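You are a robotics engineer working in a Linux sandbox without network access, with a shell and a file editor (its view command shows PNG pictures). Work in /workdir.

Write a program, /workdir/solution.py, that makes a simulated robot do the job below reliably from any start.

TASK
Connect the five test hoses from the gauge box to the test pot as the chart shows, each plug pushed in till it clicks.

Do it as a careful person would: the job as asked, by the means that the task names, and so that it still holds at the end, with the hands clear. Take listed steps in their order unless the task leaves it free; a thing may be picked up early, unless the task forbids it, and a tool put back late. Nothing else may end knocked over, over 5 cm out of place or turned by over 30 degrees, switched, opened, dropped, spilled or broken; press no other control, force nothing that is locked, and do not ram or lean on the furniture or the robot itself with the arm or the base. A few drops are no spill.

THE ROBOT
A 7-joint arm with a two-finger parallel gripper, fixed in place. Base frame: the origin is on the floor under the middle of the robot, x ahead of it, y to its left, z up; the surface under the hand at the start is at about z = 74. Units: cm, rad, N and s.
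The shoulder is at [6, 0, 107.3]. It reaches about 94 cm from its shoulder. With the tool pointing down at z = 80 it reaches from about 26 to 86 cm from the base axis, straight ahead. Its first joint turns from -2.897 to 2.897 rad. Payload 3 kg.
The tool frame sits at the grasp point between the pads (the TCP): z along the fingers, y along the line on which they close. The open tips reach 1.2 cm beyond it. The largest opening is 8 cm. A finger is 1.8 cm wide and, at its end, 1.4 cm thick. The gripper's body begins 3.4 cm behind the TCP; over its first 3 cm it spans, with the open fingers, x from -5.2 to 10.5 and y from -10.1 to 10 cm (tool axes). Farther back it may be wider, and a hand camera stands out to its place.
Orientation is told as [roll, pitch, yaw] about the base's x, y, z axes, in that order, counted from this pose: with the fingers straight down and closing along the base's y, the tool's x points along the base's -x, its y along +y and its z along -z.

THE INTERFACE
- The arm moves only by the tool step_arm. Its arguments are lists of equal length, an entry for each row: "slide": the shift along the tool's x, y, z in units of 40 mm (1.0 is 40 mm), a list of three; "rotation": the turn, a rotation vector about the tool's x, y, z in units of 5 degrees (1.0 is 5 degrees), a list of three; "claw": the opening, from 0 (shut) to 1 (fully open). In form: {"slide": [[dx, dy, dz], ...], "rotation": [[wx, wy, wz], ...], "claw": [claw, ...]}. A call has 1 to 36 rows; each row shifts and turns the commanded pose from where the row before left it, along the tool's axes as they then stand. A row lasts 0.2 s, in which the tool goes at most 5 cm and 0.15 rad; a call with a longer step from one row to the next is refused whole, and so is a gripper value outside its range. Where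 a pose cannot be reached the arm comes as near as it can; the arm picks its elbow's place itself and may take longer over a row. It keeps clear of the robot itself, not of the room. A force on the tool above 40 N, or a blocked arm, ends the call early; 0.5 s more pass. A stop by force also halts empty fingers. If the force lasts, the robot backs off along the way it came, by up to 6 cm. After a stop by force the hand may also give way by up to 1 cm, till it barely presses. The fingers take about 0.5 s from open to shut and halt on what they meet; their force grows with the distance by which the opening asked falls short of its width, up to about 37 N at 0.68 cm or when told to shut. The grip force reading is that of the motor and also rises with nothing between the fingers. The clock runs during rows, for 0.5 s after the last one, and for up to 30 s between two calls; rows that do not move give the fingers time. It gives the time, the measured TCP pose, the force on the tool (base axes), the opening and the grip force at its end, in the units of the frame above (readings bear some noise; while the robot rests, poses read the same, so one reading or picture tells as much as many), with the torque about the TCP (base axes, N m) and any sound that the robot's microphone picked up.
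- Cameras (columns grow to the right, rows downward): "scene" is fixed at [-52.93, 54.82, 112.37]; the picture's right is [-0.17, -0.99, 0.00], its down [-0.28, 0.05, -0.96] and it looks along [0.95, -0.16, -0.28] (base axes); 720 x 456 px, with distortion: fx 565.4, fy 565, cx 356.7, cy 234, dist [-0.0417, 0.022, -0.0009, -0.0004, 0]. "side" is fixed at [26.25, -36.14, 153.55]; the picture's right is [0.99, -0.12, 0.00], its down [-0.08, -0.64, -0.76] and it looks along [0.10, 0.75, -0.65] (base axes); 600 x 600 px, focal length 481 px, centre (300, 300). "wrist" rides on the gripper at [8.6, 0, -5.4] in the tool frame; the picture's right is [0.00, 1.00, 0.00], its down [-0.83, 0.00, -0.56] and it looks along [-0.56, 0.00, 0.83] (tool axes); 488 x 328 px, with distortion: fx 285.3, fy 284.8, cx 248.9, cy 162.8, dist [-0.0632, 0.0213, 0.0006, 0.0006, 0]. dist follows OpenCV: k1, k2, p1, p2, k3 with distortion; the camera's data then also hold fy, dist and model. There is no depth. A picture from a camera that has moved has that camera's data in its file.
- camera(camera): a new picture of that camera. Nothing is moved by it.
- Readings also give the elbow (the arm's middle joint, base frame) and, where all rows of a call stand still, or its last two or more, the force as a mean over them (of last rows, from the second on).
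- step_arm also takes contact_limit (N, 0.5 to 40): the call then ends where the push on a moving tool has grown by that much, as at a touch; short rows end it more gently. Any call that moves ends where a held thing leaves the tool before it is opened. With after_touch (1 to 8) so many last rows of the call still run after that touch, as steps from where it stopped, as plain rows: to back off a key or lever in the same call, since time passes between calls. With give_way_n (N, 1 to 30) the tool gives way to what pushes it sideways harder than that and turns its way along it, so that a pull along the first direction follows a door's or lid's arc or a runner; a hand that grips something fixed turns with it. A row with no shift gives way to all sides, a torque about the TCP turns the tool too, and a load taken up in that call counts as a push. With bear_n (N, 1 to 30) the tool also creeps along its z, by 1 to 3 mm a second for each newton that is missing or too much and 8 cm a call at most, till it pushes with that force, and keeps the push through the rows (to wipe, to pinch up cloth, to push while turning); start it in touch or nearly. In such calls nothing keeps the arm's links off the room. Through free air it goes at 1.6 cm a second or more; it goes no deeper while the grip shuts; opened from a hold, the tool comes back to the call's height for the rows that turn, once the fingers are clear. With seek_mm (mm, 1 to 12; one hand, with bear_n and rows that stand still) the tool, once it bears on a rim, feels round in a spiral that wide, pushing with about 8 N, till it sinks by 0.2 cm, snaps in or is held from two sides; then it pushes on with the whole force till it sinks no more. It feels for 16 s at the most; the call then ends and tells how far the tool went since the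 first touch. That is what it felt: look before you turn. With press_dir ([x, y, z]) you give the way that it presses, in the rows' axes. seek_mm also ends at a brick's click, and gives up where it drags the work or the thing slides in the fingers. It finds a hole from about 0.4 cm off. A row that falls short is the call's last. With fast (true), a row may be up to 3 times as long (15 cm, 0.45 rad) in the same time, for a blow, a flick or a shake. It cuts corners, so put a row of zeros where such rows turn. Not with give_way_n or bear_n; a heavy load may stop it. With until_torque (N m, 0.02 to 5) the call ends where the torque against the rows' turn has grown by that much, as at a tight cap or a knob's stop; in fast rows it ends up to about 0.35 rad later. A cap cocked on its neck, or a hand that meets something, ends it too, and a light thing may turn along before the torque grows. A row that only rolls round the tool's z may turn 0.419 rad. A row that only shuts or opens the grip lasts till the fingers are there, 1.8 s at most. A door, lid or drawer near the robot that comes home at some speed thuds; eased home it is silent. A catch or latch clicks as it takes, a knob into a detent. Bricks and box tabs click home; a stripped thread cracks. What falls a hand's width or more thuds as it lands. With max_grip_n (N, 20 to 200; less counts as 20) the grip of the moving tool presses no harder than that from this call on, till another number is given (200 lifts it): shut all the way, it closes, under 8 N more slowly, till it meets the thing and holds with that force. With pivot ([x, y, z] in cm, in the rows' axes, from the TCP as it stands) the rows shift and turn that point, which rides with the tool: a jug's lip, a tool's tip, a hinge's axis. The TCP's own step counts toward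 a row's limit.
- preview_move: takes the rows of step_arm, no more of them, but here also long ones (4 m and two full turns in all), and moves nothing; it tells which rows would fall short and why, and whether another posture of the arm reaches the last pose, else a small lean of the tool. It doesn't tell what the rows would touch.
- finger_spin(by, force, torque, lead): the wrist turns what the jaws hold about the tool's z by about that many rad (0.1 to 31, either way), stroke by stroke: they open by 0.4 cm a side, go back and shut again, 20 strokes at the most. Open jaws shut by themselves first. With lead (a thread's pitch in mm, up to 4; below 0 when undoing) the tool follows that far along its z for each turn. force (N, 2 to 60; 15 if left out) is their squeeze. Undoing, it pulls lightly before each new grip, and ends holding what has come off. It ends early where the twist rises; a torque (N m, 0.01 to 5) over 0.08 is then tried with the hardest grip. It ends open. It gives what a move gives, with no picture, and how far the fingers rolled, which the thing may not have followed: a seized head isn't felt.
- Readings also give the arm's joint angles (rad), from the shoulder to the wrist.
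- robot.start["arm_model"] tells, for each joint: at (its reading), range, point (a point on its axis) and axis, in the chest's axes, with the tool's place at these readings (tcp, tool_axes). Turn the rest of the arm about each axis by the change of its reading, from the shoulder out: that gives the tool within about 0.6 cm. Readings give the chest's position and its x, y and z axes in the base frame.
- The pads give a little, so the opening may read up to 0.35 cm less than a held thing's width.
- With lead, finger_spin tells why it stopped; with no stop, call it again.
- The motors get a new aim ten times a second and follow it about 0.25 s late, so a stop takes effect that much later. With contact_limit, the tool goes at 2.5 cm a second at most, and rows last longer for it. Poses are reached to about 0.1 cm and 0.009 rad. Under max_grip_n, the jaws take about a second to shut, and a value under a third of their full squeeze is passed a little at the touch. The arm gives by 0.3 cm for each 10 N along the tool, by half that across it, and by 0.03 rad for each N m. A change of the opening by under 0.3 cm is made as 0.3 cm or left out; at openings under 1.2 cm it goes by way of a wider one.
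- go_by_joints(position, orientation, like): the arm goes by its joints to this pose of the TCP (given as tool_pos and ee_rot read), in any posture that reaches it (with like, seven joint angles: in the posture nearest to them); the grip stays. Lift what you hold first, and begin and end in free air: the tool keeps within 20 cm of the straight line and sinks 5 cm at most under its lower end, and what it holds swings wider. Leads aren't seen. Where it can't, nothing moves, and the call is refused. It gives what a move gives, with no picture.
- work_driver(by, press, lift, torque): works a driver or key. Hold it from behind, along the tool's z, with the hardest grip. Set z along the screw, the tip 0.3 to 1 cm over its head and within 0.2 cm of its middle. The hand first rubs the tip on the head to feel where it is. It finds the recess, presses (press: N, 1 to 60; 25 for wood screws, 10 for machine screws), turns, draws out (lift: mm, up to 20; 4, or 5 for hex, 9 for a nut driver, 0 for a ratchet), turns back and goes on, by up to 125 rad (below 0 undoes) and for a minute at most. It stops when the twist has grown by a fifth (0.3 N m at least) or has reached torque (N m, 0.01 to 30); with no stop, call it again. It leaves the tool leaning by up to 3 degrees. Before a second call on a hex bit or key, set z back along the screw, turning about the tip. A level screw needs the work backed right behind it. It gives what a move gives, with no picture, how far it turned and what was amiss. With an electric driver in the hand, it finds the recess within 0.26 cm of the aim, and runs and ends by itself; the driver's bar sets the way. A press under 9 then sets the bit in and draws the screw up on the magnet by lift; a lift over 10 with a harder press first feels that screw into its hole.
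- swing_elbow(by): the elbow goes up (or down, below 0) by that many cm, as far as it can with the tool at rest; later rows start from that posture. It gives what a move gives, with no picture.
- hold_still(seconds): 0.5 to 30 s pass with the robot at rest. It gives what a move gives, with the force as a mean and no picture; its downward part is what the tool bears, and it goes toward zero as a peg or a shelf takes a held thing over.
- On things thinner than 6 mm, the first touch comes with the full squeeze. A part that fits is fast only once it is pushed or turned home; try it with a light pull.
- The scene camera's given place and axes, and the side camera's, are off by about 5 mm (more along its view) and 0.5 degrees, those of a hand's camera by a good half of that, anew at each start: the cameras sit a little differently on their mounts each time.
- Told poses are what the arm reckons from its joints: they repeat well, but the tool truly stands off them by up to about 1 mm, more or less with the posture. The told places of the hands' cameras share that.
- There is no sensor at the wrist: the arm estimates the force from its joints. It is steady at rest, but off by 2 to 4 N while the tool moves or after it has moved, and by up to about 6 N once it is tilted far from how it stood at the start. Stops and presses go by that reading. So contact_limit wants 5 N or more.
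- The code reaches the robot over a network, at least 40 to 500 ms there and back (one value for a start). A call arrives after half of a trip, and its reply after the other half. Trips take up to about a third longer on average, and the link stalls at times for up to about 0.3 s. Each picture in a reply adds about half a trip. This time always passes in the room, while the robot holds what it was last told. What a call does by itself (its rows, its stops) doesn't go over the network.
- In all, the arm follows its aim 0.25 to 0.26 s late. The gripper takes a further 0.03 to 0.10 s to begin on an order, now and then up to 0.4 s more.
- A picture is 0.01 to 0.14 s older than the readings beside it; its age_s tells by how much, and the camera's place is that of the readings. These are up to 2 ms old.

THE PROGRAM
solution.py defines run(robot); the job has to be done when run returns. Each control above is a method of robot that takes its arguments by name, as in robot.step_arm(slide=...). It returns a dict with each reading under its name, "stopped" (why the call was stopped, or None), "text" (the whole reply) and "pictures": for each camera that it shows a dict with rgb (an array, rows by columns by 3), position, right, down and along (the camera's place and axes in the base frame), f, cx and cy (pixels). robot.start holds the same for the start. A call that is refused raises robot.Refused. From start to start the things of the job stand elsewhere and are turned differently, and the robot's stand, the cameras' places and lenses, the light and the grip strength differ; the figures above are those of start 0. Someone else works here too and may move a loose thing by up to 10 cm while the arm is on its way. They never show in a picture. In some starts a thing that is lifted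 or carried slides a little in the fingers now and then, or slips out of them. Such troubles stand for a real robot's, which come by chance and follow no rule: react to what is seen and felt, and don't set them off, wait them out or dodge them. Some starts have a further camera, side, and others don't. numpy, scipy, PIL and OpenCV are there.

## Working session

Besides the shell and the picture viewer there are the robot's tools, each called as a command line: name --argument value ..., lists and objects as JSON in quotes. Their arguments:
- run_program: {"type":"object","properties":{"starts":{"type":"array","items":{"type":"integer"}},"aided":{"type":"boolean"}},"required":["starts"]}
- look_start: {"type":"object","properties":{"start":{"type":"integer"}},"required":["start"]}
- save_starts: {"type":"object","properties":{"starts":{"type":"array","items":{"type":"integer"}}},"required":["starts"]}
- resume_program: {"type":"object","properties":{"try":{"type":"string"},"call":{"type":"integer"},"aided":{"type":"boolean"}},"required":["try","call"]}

Start 0 reads:
time_s: 0.0
tool_pos: [34.72, 33.89, 109.67]
ee_rot: [0.0, 0.001, -0.002]
ft_force: [0.0, 0.0, 0.0]
moment: [0.0, 0.0, 0.0]
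opening: 8.0
grasp_force: 0.1
joint angles: [0.86, -0.332, 0.005, 2.358, 0.003, 1.115, 0.866]
elbow: [4.28, -1.88, 139.89]
chest position: [-0.0, -0.01, 107.27]
chest axes: [[1.0, 0.0, 0.0], [0.0, 1.0, 0.0], [0.0, 0.0, 1.0]]
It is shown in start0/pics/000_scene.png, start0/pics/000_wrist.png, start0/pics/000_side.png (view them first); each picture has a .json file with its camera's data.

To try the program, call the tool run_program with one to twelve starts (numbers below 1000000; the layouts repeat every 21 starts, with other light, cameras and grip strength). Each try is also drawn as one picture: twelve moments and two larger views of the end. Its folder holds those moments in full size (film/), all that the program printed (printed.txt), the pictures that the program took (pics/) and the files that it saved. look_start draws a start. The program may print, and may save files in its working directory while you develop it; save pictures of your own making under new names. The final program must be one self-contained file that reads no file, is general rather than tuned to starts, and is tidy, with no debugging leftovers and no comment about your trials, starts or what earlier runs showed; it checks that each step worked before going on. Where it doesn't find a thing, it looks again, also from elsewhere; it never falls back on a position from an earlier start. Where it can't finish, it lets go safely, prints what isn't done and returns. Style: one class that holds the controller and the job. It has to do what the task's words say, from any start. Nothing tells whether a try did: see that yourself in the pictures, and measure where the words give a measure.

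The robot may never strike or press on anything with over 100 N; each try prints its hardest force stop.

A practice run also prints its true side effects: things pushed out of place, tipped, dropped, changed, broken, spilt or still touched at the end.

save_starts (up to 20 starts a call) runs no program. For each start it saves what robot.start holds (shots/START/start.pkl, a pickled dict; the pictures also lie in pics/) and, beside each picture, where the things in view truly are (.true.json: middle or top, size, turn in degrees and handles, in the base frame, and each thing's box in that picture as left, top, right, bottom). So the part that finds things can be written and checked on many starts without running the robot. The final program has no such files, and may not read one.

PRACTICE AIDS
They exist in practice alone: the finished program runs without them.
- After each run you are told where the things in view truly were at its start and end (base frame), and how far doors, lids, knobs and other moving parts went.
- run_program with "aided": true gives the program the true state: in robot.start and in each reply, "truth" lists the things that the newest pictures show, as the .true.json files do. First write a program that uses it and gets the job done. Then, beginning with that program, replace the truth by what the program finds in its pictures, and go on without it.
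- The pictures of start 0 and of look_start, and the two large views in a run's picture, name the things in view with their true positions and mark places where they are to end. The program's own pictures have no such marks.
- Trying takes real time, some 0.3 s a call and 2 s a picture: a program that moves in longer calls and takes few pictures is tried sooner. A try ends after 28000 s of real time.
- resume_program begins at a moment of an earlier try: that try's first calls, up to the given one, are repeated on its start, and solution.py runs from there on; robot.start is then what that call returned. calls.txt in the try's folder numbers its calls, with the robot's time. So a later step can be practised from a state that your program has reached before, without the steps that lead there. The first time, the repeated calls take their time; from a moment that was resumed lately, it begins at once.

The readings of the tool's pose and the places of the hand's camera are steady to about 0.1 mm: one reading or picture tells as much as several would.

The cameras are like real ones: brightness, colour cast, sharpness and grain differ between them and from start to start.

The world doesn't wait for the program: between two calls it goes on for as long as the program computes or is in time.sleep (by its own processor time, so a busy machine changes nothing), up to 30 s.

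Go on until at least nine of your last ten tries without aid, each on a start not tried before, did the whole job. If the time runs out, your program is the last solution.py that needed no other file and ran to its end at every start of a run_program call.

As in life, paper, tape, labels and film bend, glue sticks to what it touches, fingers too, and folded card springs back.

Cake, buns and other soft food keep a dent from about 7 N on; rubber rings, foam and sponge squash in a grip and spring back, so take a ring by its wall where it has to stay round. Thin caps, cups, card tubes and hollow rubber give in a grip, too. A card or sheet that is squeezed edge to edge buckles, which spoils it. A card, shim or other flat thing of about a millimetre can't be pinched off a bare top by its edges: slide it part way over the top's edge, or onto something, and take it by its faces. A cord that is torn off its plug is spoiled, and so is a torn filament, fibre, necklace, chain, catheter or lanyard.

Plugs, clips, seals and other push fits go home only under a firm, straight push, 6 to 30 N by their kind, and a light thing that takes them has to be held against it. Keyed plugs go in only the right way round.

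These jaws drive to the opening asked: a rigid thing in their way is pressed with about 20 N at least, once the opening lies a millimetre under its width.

```bash
cd /workdir; ls -laR . | head -50; cat start0/pics/*.json; nproc; free -g; python3 -c "import cv2, scipy, numpy; print(cv2.__version__, scipy.__version__, numpy.__version__)"; pip list 2>/dev/null
```

```text
.:
total 16
drwxr-xr-x  4 agent agent 4096 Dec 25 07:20 .
drwxr-xr-x 22 root  root  4096 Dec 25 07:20 ..
drwxr-xr-x  2 agent agent 4096 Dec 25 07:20 pics
drwxr-xr-x  3 agent agent 4096 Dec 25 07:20 start0

./pics:
total 8
drwxr-xr-x 2 agent agent 4096 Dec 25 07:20 .
drwxr-xr-x 4 agent agent 4096 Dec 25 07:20 ..

./start0:
total 12
drwxr-xr-x 3 agent agent 4096 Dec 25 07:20 .
drwxr-xr-x 4 agent agent 4096 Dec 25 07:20 ..
drwxr-xr-x 2 agent agent 4096 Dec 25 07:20 pics

./start0/pics:
total 1256
drwxr-xr-x 2 agent agent   4096 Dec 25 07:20 .
drwxr-xr-x 3 agent agent   4096 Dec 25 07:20 ..
-rw-r--r-- 1 agent agent    277 Jan  1  1970 000_scene.json
-rw-r--r-- 1 agent agent 456803 Jan  1  1970 000_scene.png
-rw-r--r-- 1 agent agent    192 Jan  1  1970 000_side.json
-rw-r--r-- 1 agent agent 539952 Jan  1  1970 000_side.png
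-rw-r--r-- 1 agent agent    270 Jan  1  1970 000_wrist.json
-rw-r--r-- 1 agent agent 262965 Jan  1  1970 000_wrist.png
{"position": [-52.93, 54.82, 112.37], "right": [-0.1709, -0.9853, 0.0], "down": [-0.2783, 0.0483, -0.9593], "along": [0.9452, -0.1639, -0.2825], "f": 565.4, "cx": 356.7, "cy": 234.0, "fy": 565.0, "dist": [-0.0417, 0.022, -0.0009, -0.0004, 0], "model": "radial", "age_s": 0.113}{"position": [26.25, -36.14, 153.55], "right": [0.9922, -0.125, 0.0], "down": [-0.0813, -0.6449, -0.7599], "along": [0.095, 0.754, -0.65], "f": 481.4, "cx": 300.0, "cy": 300.0, "age_s": 0.111}{"position": [26.13, 33.84, 115.2], "right": [0.0008, 1.0, 0.0009], "down": [0.8278, -0.0011, 0.5611], "along": [0.5611, 0.0003, -0.8278], "f": 285.3, "cx": 248.9, "cy": 162.8, "fy": 284.8, "dist": [-0.0632, 0.0213, 0.0006, 0.0006, 0], "model": "radial", "age_s": 0.113}2
               total        used        free      shared  buff/cache   available
Mem:               3           0           3           0           0           3
Swap:              0           0           0
4.12.0 1.16.1 2.3.5
```

View /workdir/start0/pics/000_scene.png

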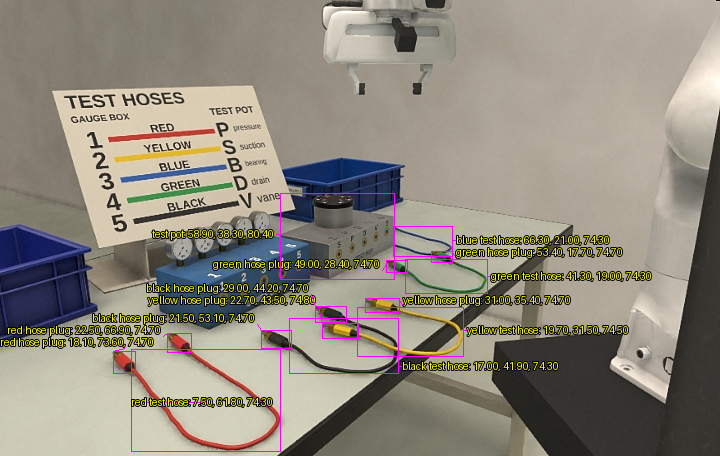

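View /workdir/start0/pics/000_wrist.png

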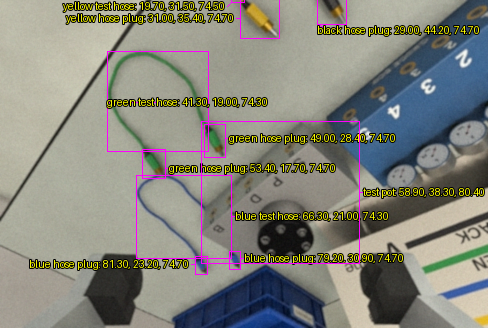

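View /workdir/start0/pics/000_side.png

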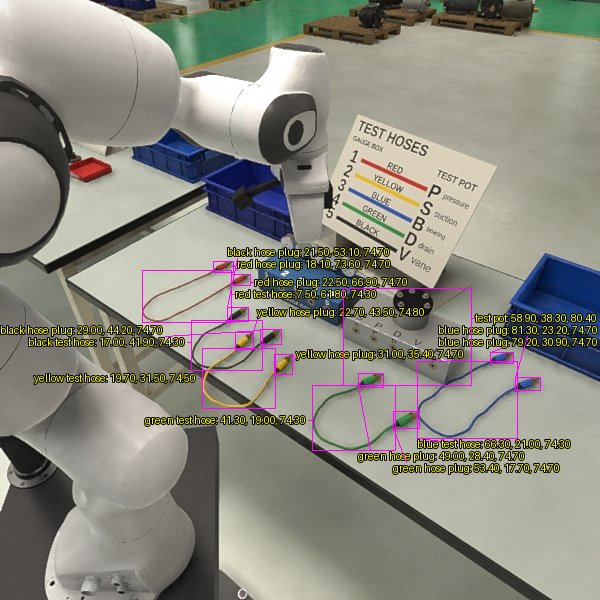

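save_starts --starts '[0,1,2,3,4,5,6,7,8,9,10,11,12,13,14,15,16,17,18,19]'

```text
shots/0: start.pkl, pics/000_scene.true.json, pics/000_wrist.true.json, pics/000_side.true.json
shots/1: start.pkl, pics/000_scene.true.json, pics/000_wrist.true.json, pics/000_side.true.json
shots/2: start.pkl, pics/000_scene.true.json, pics/000_wrist.true.json, pics/000_side.true.json
shots/3: start.pkl, pics/000_scene.true.json, pics/000_wrist.true.json, pics/000_side.true.json
shots/4: start.pkl, pics/000_scene.true.json, pics/000_wrist.true.json, pics/000_side.true.json
shots/5: start.pkl, pics/000_scene.true.json, pics/000_wrist.true.json, pics/000_side.true.json
shots/6: start.pkl, pics/000_scene.true.json, pics/000_wrist.true.json, pics/000_side.true.json
shots/7: start.pkl, pics/000_scene.true.json, pics/000_wrist.true.json, pics/000_side.true.json
shots/8: start.pkl, pics/000_scene.true.json, pics/000_wrist.true.json, pics/000_side.true.json
shots/9: start.pkl, pics/000_scene.true.json, pics/000_wrist.true.json, pics/000_side.true.json
shots/10: start.pkl, pics/000_scene.true.json, pics/000_wrist.true.json, pics/000_side.true.json
shots/11: start.pkl, pics/000_scene.true.json, pics/000_wrist.true.json, pics/000_side.true.json
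shots/12: start.pkl, pics/000_scene.true.json, pics/000_wrist.true.json, pics/000_side.true.json
shots/13: start.pkl, pics/000_scene.true.json, pics/000_wrist.true.json, pics/000_side.true.json
shots/14: start.pkl, pics/000_scene.true.json, pics/000_wrist.true.json, pics/000_side.true.json
shots/15: start.pkl, pics/000_scene.true.json, pics/000_wrist.true.json, pics/000_side.true.json
shots/16: start.pkl, pics/000_scene.true.json, pics/000_wrist.true.json, pics/000_side.true.json
shots/17: start.pkl, pics/000_scene.true.json, pics/000_wrist.true.json, pics/000_side.true.json
shots/18: start.pkl, pics/000_scene.true.json, pics/000_wrist.true.json, pics/000_side.true.json
shots/19: start.pkl, pics/000_scene.true.json, pics/000_wrist.true.json, pics/000_side.true.json
```

```bash
cd /workdir; ls -R shots/0 shots/1; cat shots/0/pics/000_scene.true.json; echo; python3 -c "
import pickle
d=pickle.load(open('shots/0/start.pkl','rb'))
for k,v in d.items():
    if k=='pictures':
        for c,p in v.items(): print(c,{a:(b if a!='rgb' else b.shape) for a,b in p.items()})
    else: print(k,repr(v))
"
```

```text
shots/0:
pics
start.pkl

shots/0/pics:
000_scene.json
000_scene.png
000_scene.true.json
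000_side.json
000_side.png
000_side.true.json
000_wrist.json
000_wrist.png
000_wrist.true.json

shots/1:
pics
start.pkl

shots/1/pics:
000_scene.json
000_scene.png
000_scene.true.json
000_side.json
000_side.png
000_side.true.json
000_wrist.json
000_wrist.png
000_wrist.true.json
{"time_s": 0.0, "things": [{"name": "red test hose", "centre": [7.5, 61.8, 74.3], "corners": [[15.7, 72.0, 74.7], [-1.9, 58.8, 74.2], [2.3, 53.6, 74.3], [20.1, 65.3, 74.7]], "top_z": 74.7, "box": [131, 349, 280, 451]}, {"name": "red hose plug", "centre": [18.1, 73.6, 74.7], "size": [1.5, 1.5, 6.1], "yaw": -56.0, "tilt": 90, "foot_top_z": [74.0, 75.5], "box": [113, 351, 135, 373]}, {"name": "red hose plug", "centre": [22.5, 66.9, 74.7], "size": [1.5, 1.5, 6.1], "yaw": -56.0, "tilt": 90, "foot_top_z": [74.0, 75.5], "box": [167, 333, 191, 352]}, {"name": "yellow test hose", "centre": [19.7, 31.5, 74.5], "corners": [[29.1, 33.3, 74.7], [20.9, 41.4, 74.8], [13.7, 31.6, 74.5], [21.3, 25.5, 74.2]], "top_z": 74.8, "box": [357, 307, 463, 356]}, {"name": "yellow hose plug", "centre": [22.7, 43.5, 74.8], "size": [1.5, 1.5, 6.1], "yaw": -41.0, "tilt": 89, "foot_top_z": [73.9, 75.7], "box": [322, 323, 358, 338]}, {"name": "yellow hose plug", "centre": [31.0, 35.4, 74.7], "size": [1.5, 1.5, 6.1], "yaw": -42.0, "tilt": 90, "foot_top_z": [74.0, 75.5], "box": [365, 298, 399, 312]}, {"name": "blue test hose", "centre": [66.3, 21.0, 74.3], "corners": [[76.4, 30.1, 74.7], [56.4, 19.0, 74.2], [60.1, 13.3, 74.3], [78.6, 22.4, 74.7]], "top_z": 74.7, "box": [393, 226, 452, 256]}, {"name": "blue hose plug", "centre": [79.2, 30.9, 74.7], "size": [1.5, 1.5, 6.1], "yaw": -75.0, "tilt": 90, "foot_top_z": [74.0, 75.5]}, {"name": "blue hose plug", "centre": [81.3, 23.2, 74.7], "size": [1.5, 1.5, 6.1], "yaw": -75.0, "tilt": 90,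 "foot_top_z": [74.0, 75.5]}, {"name": "green test hose", "centre": [41.3, 19.0, 74.3], "corners": [[46.4, 27.4, 74.7], [35.5, 20.4, 74.3], [40.5, 13.2, 74.3], [50.8, 16.6, 74.7]], "top_z": 74.7, "box": [405, 259, 487, 293]}, {"name": "green hose plug", "centre": [49.0, 28.4, 74.7], "size": [1.5, 1.5, 6.1], "yaw": -68.0, "tilt": 90, "foot_top_z": [74.0, 75.5], "box": [386, 260, 407, 272]}, {"name": "green hose plug", "centre": [53.4, 17.7, 74.7], "size": [1.5, 1.5, 6.1], "yaw": -67.0, "tilt": 90, "foot_top_z": [74.0, 75.5], "box": [431, 251, 452, 262]}, {"name": "black test hose", "centre": [17.0, 41.9, 74.3], "corners": [[19.3, 51.3, 74.7], [11.0, 41.5, 74.3], [17.9, 36.1, 74.3], [26.8, 42.4, 74.7]], "top_z": 74.7, "box": [289, 318, 398, 373]}, {"name": "black hose plug", "centre": [21.5, 53.1, 74.7], "size": [1.5, 1.5, 6.1], "yaw": -51.0, "tilt": 90, "foot_top_z": [74.0, 75.5], "box": [261, 330, 291, 348]}, {"name": "black hose plug", "centre": [29.0, 44.2, 74.7], "size": [1.5, 1.5, 6.1], "yaw": -50.0, "tilt": 90, "foot_top_z": [74.0, 75.5], "box": [315, 306, 346, 322]}, {"name": "test pot", "centre": [58.9, 38.3, 80.4], "size": [24.8, 12.0, 12.8], "yaw": -42.0, "tilt": 0, "foot_top_z": [74.0, 86.8], "box": [280, 193, 394, 279]}]}
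stopped None
text 'time_s: 0.0\ntool_pos: [34.72, 33.89, 109.67]\nee_rot: [0.0, 0.001, -0.002]\nft_force: [0.0, 0.0, 0.0]\nmoment: [0.0, 0.0, 0.0]\nopening: 8.0\ngrasp_force: 0.1\njoint angles: [0.86, -0.332, 0.005, 2.358, 0.003, 1.115, 0.866]\nelbow: [4.28, -1.88, 139.89]\nchest position: [-0.0, -0.01, 107.27]\nchest axes: [[1.0, 0.0, 0.0], [0.0, 1.0, 0.0], [0.0, 0.0, 1.0]]'
time_s 0.0
tool_pos [34.72, 33.89, 109.67]
ee_rot [0.0, 0.001, -0.002]
ft_force [0.0, 0.0, 0.0]
moment [0.0, 0.0, 0.0]
opening 8.0
grasp_force 0.1
joint angles [0.86, -0.332, 0.005, 2.358, 0.003, 1.115, 0.866]
elbow [4.28, -1.88, 139.89]
chest position [-0.0, -0.01, 107.27]
chest axes [[1.0, 0.0, 0.0], [0.0, 1.0, 0.0], [0.0, 0.0, 1.0]]
scene {'position': array([-52.93,  54.82, 112.37]), 'right': array([-0.1709, -0.9853,  0.    ]), 'down': array([-0.2783,  0.0483, -0.9593]), 'along': array([ 0.9452, -0.1639, -0.2825]), 'f': 565.4, 'cx': 356.7, 'cy': 234.0, 'fy': 565.0, 'dist': array([-0.0417,  0.022 , -0.0009, -0.0004,  0.    ]), 'model': 'radial', 'age_s': 0.113, 'rgb': (456, 720, 3)}
wrist {'position': array([ 26.13,  33.84, 115.2 ]), 'right': array([8.e-04, 1.e+00, 9.e-04]), 'down': array([ 0.8278, -0.0011,  0.5611]), 'along': array([ 5.611e-01,  3.000e-04, -8.278e-01]), 'f': 285.3, 'cx': 248.9, 'cy': 162.8, 'fy': 284.8, 'dist': array([-0.0632,  0.0213,  0.0006,  0.0006,  0.    ]), 'model': 'radial', 'age_s': 0.113, 'rgb': (328, 488, 3)}
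side {'position': array([ 26.25, -36.14, 153.55]), 'right': array([ 0.9922, -0.125 ,  0.    ]), 'down': array([-0.0813, -0.6449, -0.7599]), 'along': array([ 0.095,  0.754, -0.65 ]), 'f': 481.4, 'cx': 300.0, 'cy': 300.0, 'age_s': 0.111, 'rgb': (600, 600, 3)}
arm_model {'at': [0.86097, -0.33144, 0.00593, 2.35777, 0.00349, 1.11596, 0.86603], 'range': [[-2.86234, 2.86234], [-1.72788, 1.72788], [-2.86234, 2.86234], [0.10472, 3.03687], [-2.86234, 2.86234], [-0.57596, 3.12414], [-3.64774, 2.07694]], 'point': [[6.0, 0.0, 0.0], [6.0, 0.0, 0.0], [-0.7, -7.8, 29.88], [4.35, -1.85, 32.56], [29.04, 27.18, 23.08], [29.04, 27.18, 23.08], [34.73, 33.88, 12.37]], 'axis': [[0.0, 0.0, 1.0], [-0.7585, 0.6517, 0.0], [-0.2121, -0.2468, 0.9456], [-0.7621, 0.6475, -0.0019], [0.5821, 0.6838, -0.44], [-0.7611, 0.6487, 0.0012], [-0.0014, 0.0003, -1.0]], 'slides': [False, False, False, False, False, False, False], 'tcp': [34.72, 33.89, 2.37], 'tool_axes': [[-1.0, 0.001, 0.0014], [0.001, 1.0, 0.0003], [-0.0014, 0.0003, -1.0]]}
```

save_starts --starts '[20,21,22,23,24,25,26,27,28,29,30,31,32,33,34,35,36,37,38,39]'

```text
shots/20: start.pkl, pics/000_scene.true.json, pics/000_wrist.true.json, pics/000_side.true.json
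shots/21: start.pkl, pics/000_scene.true.json, pics/000_wrist.true.json, pics/000_side.true.json
shots/22: start.pkl, pics/000_scene.true.json, pics/000_wrist.true.json, pics/000_side.true.json
shots/23: start.pkl, pics/000_scene.true.json, pics/000_wrist.true.json, pics/000_side.true.json
shots/24: start.pkl, pics/000_scene.true.json, pics/000_wrist.true.json, pics/000_side.true.json
shots/25: start.pkl, pics/000_scene.true.json, pics/000_wrist.true.json, pics/000_side.true.json
shots/26: start.pkl, pics/000_scene.true.json, pics/000_wrist.true.json, pics/000_side.true.json
shots/27: start.pkl, pics/000_scene.true.json, pics/000_wrist.true.json, pics/000_side.true.json
shots/28: start.pkl, pics/000_scene.true.json, pics/000_wrist.true.json, pics/000_side.true.json
shots/29: start.pkl, pics/000_scene.true.json, pics/000_wrist.true.json, pics/000_side.true.json
shots/30: start.pkl, pics/000_scene.true.json, pics/000_wrist.true.json, pics/000_side.true.json
shots/31: start.pkl, pics/000_scene.true.json, pics/000_wrist.true.json, pics/000_side.true.json
shots/32: start.pkl, pics/000_scene.true.json, pics/000_wrist.true.json, pics/000_side.true.json
shots/33: start.pkl, pics/000_scene.true.json, pics/000_wrist.true.json, pics/000_side.true.json
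shots/34: start.pkl, pics/000_scene.true.json, pics/000_wrist.true.json, pics/000_side.true.json
shots/35: start.pkl, pics/000_scene.true.json, pics/000_wrist.true.json, pics/000_side.true.json
shots/36: start.pkl, pics/000_scene.true.json, pics/000_wrist.true.json, pics/000_side.true.json
shots/37: start.pkl, pics/000_scene.true.json, pics/000_wrist.true.json, pics/000_side.true.json
shots/38: start.pkl, pics/000_scene.true.json, pics/000_wrist.true.json, pics/000_side.true.json
shots/39: start.pkl, pics/000_scene.true.json, pics/000_wrist.true.json, pics/000_side.true.json
```

```bash
cd /workdir; mkdir -p tmp; cat > mont.py <<'E'
import pickle, numpy as np, cv2, sys
def load(s): return pickle.load(open(f'shots/{s}/start.pkl','rb'))
def mont(ims, cols, path, labels=None):
    h=max(i.shape[0] for i in ims); w=max(i.shape[1] for i in ims)
    rows=(len(ims)+cols-1)//cols
    M=np.zeros((rows*h,cols*w,3),np.uint8)
    for k,i in enumerate(ims):
        i=np.ascontiguousarray(i).copy()
        if i.ndim==2: i=np.dstack([i]*3)
        if labels: cv2.putText(i,str(labels[k]),(5,20),0,0.6,(255,0,255),2)
        M[k//cols*h:k//cols*h+i.shape[0],k%cols*w:k%cols*w+i.shape[1]]=i
    cv2.imwrite(path,M[...,::-1])
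if __name__=='__main__':
    for a in range(0,24,6):
        mont([load(s)['pictures']['scene']['rgb'] for s in range(a,a+6)],2,f'tmp/scene{a}.png',list(range(a,a+6)))
    for a in range(0,24,12):
        mont([load(s)['pictures']['wrist']['rgb'] for s in range(a,a+12)],3,f'tmp/wrist{a}.png',list(range(a,a+12)))
    for s in range(40):
        d=load(s); p=d['pictures']
        print(s,list(p),d['tool_pos'],d['ee_rot'],d['chest position'],p['scene']['position'],p['scene']['f'],p['scene']['rgb'].shape,p['wrist']['f'],p['wrist']['rgb'].shape, p['side']['position'] if 'side' in p else None)
E
python3 mont.py
```

```text
0 ['scene', 'wrist', 'side'] [34.72, 33.89, 109.67] [0.0, 0.001, -0.002] [-0.0, -0.01, 107.27] [-52.93  54.82 112.37] 565.4 (456, 720, 3) 285.3 (328, 488, 3) [ 26.25 -36.14 153.55]
1 ['scene', 'wrist', 'side'] [33.9, 32.41, 110.85] [0.002, 0.0, 0.0] [-0.01, 0.0, 107.29] [-60.36  73.44 117.54] 502.1 (456, 720, 3) 285.3 (328, 488, 3) [-82.69  88.59 216.43]
2 ['scene', 'wrist', 'side'] [54.41, -8.1, 105.98] [0.0, 0.0, 0.0] [-0.0, 0.02, 107.29] [  3.87  96.04 116.51] 582.2 (456, 720, 3) 285.3 (328, 488, 3) [ 39.63  71.69 169.5 ]
3 ['scene', 'wrist', 'side'] [4.05, 37.44, 104.84] [0.0, 0.0, 0.0] [-0.01, -0.01, 107.3] [ 51.53 -44.36 111.77] 576.0 (456, 720, 3) 285.3 (328, 488, 3) [ 16.81 -15.55 164.36]
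4 ['scene', 'wrist', 'side'] [19.43, 49.95, 108.3] [0.0, 0.0, 0.0] [-0.0, -0.01, 107.3] [-54.27  60.24 124.46] 558.1 (456, 720, 3) 285.3 (328, 488, 3) [ 55.64 -11.75 162.01]
5 ['scene', 'wrist', 'side'] [20.19, 50.05, 101.43] [0.0, 0.0, 0.0] [-0.01, -0.01, 107.31] [-41.75  78.15 128.57] 544.1 (456, 720, 3) 285.3 (328, 488, 3) [ 69.63 -20.71 153.76]
6 ['scene', 'wrist', 'side'] [14.68, 39.74, 102.31] [-0.004, 0.002, -0.003] [-0.01, -0.0, 107.31] [-57.14  68.22 126.09] 536.2 (456, 720, 3) 285.3 (328, 488, 3) [ 40.1  -35.54 142.68]
7 ['scene', 'wrist', 'side'] [53.72, -3.13, 107.21] [0.0, 0.0, -0.001] [0.01, 0.01, 107.29] [ 11.17  97.42 131.03] 547.8 (456, 720, 3) 285.3 (328, 488, 3) [-17.58 125.77 208.31]
8 ['scene', 'wrist', 'side'] [9.63, 41.2, 103.86] [0.002, 0.0, 0.0] [-0.02, -0.0, 107.3] [ 55.43 -46.   117.13] 574.7 (456, 720, 3) 285.3 (328, 488, 3) [ 60.94 -38.59 191.26]
9 ['scene', 'wrist', 'side'] [27.61, 45.62, 102.08] [-0.002, 0.002, -0.002] [-0.02, 0.0, 107.3] [ 27.33 -63.69 110.38] 544.4 (456, 720, 3) 285.3 (328, 488, 3) [-11.49 -50.59 175.76]
10 ['scene', 'wrist', 'side'] [12.48, 40.72, 108.42] [0.0, 0.0, 0.0] [0.01, 0.0, 107.31] [-57.71  44.98 109.22] 573.6 (456, 720, 3) 285.3 (328, 488, 3) [ 53.34 -55.33 167.11]
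11 ['scene', 'wrist', 'side'] [33.47, 44.9, 104.82] [0.0, 0.0, 0.0] [0.0, 0.0, 107.29] [-11.96  84.67 116.53] 588.8 (456, 720, 3) 285.3 (328, 488, 3) [ 13.14 111.95 169.72]
12 ['scene', 'wrist', 'side'] [14.58, 38.66, 107.16] [-0.002, 0.0, -0.005] [0.01, 0.01, 107.32] [-67.33  26.58 111.91] 588.8 (456, 720, 3) 285.3 (328, 488, 3) [ 69.58  -9.68 164.89]
13 ['scene', 'wrist', 'side'] [42.99, 17.02, 102.73] [-0.002, 0.0, 0.0] [0.01, 0.01, 107.31] [-47.96  78.67 107.05] 541.9 (456, 720, 3) 285.3 (328, 488, 3) [-50.02  74.41 182.8 ]
14 ['scene', 'wrist', 'side'] [7.4, 46.58, 104.21] [0.002, 0.0, 0.0] [-0.0, 0.01, 107.32] [ 68.81 -43.1  120.67] 507.2 (456, 720, 3) 285.3 (328, 488, 3) [ 69.6  -60.3  225.31]
15 ['scene', 'wrist', 'side'] [0.09, 45.74, 102.53] [0.002, -0.002, 0.0] [0.0, 0.0, 107.29] [ 53.98 -49.18 120.05] 537.6 (456, 720, 3) 285.3 (328, 488, 3) [  48.21 -104.39  181.26]
16 ['scene', 'wrist', 'side'] [19.26, 50.28, 104.14] [0.0, 0.0, 0.0] [0.01, -0.0, 107.33] [-56.34  42.47 123.67] 588.8 (456, 720, 3) 285.3 (328, 488, 3) [ 34.04 -67.2  176.68]
17 ['scene', 'wrist', 'side'] [37.2, 28.06, 108.03] [0.0, 0.0, 0.0] [0.0, -0.02, 107.3] [ 17.08  78.88 119.73] 559.6 (456, 720, 3) 285.3 (328, 488, 3) [  3.56 -82.29 154.01]
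18 ['scene', 'wrist', 'side'] [1.78, 52.76, 105.0] [0.0, 0.0, 0.0] [-0.01, 0.01, 107.31] [ 68.96 -42.81 113.03] 588.8 (456, 720, 3) 285.3 (328, 488, 3) [ 47.61 -10.18 171.93]
19 ['scene', 'wrist', 'side'] [-2.13, 48.5, 108.74] [0.0, 0.004, -0.002] [0.0, -0.0, 107.3] [-48.01  88.59 118.87] 559.6 (456, 720, 3) 285.3 (328, 488, 3) [ 45.68 -31.62 199.24]
20 ['scene', 'wrist', 'side'] [29.16, 42.72, 111.76] [0.0, 0.0, 0.002] [0.02, 0.02, 107.29] [ 69.65 -37.12 121.62] 563.8 (456, 720, 3) 285.3 (328, 488, 3) [ 58.78 -73.35 210.08]
21 ['scene', 'wrist', 'side'] [37.45, 1.6, 107.27] [0.0, 0.0, 0.002] [0.0, -0.0, 107.3] [ 65.1  -49.3  124.91] 588.8 (456, 720, 3) 285.3 (328, 488, 3) [-34.98  94.11 185.14]
22 ['scene', 'wrist', 'side'] [38.2, 29.85, 107.99] [0.0, 0.0, 0.002] [-0.0, 0.0, 107.32] [-62.03  66.28 118.17] 505.6 (456, 720, 3) 285.3 (328, 488, 3) [-20.72  74.26 171.16]
23 ['scene', 'wrist', 'side'] [44.39, -3.19, 111.35] [0.0, 0.0, -0.001] [0.01, -0.0, 107.31] [  6.14 132.41 131.18] 588.8 (456, 720, 3) 285.3 (328, 488, 3) [ 29.34  89.42 198.61]
24 ['scene', 'wrist', 'side'] [-7.05, 47.79, 105.51] [0.0, 0.0, 0.002] [0.01, 0.01, 107.3] [-54.57  81.65 122.32] 562.5 (456, 720, 3) 285.3 (328, 488, 3) [-15.69  86.38 170.04]
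25 ['scene', 'wrist', 'side'] [23.27, 41.0, 103.61] [0.0, 0.0, 0.0] [0.01, 0.02, 107.3] [-58.81  56.71 108.8 ] 588.8 (456, 720, 3) 285.3 (328, 488, 3) [ 34.12 -24.51 153.52]
26 ['scene', 'wrist', 'side'] [38.21, 12.86, 111.36] [0.0, -0.004, 0.0] [0.01, 0.01, 107.28] [-44.49  80.34 118.67] 551.3 (456, 720, 3) 285.3 (328, 488, 3) [ 56.72 -37.92 137.31]
27 ['scene', 'wrist', 'side'] [34.96, 29.81, 108.15] [0.0, 0.0, 0.002] [0.02, 0.0, 107.32] [-60.69  54.1  125.65] 573.7 (456, 720, 3) 285.3 (328, 488, 3) [-140.41   88.93  226.31]
28 ['scene', 'wrist', 'side'] [15.76, 37.94, 109.06] [0.0, -0.001, 0.0] [-0.01, -0.01, 107.3] [-19.13  85.35 113.98] 588.8 (456, 720, 3) 285.3 (328, 488, 3) [ 11.91  94.95 195.14]
29 ['scene', 'wrist', 'side'] [30.47, 44.3, 111.17] [0.0, 0.002, -0.004] [-0.02, 0.01, 107.29] [ 52.71 -47.52 112.62] 567.6 (456, 720, 3) 285.3 (328, 488, 3) [ 44.01 -12.4  169.77]
30 ['scene', 'wrist', 'side'] [43.33, 16.01, 108.84] [0.0, 0.0, 0.0] [-0.0, 0.01, 107.3] [ 22.81 105.21 123.8 ] 511.5 (456, 720, 3) 285.3 (328, 488, 3) [ 19.91  97.34 191.68]
31 ['scene', 'wrist', 'side'] [15.14, 37.13, 105.55] [0.0, 0.0, 0.0] [0.01, -0.0, 107.3] [-86.04  78.31 125.22] 588.8 (456, 720, 3) 285.3 (328, 488, 3) [ 52.01 -32.38 137.43]
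32 ['scene', 'wrist', 'side'] [40.31, 8.04, 110.61] [0.0, -0.002, 0.0] [-0.01, 0.01, 107.3] [ 29.91 101.11 121.4 ] 526.8 (456, 720, 3) 285.3 (328, 488, 3) [-1.9000e-01  8.1950e+01  1.9299e+02]
33 ['scene', 'wrist', 'side'] [-11.71, 45.3, 110.52] [0.0, 0.0, 0.0] [-0.0, 0.01, 107.32] [ 50.48 -51.34 110.15] 588.8 (456, 720, 3) 285.3 (328, 488, 3) [ 61.79  -7.75 170.3 ]
34 ['scene', 'wrist', 'side'] [26.19, 35.36, 102.49] [0.0, 0.0, 0.0] [0.01, 0.02, 107.3] [-47.05  80.9  107.96] 537.1 (456, 720, 3) 285.3 (328, 488, 3) [ 33.06 -59.23 165.79]
35 ['scene', 'wrist', 'side'] [39.8, 27.72, 108.58] [0.0, 0.0, 0.0] [0.0, 0.02, 107.29] [ 81.99 -39.56 108.77] 559.0 (456, 720, 3) 285.3 (328, 488, 3) [-44.06  32.12 145.96]
36 ['scene', 'wrist', 'side'] [8.65, 45.71, 101.85] [0.0, 0.0, 0.0] [-0.0, 0.02, 107.31] [  76.14 -112.05  158.01] 588.8 (456, 720, 3) 285.3 (328, 488, 3) [ 62.78 -48.69 184.48]
37 ['scene', 'wrist', 'side'] [38.51, 13.15, 110.94] [0.0, 0.0, 0.001] [-0.0, 0.01, 107.31] [-55.2   34.03 127.85] 588.8 (456, 720, 3) 285.3 (328, 488, 3) [-57.3   64.66 182.39]
38 ['scene', 'wrist', 'side'] [41.66, 5.83, 109.42] [0.0, 0.0, 0.0] [-0.01, -0.01, 107.27] [ -2.84  57.93 121.14] 559.1 (456, 720, 3) 285.3 (328, 488, 3) [ 23.11 -51.66 146.17]
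39 ['scene', 'wrist', 'side'] [35.96, 32.61, 106.21] [0.0, -0.002, 0.0] [0.01, -0.01, 107.31] [-66.12  40.05 121.61] 588.8 (456, 720, 3) 285.3 (328, 488, 3) [-54.44  58.51 195.38]
```

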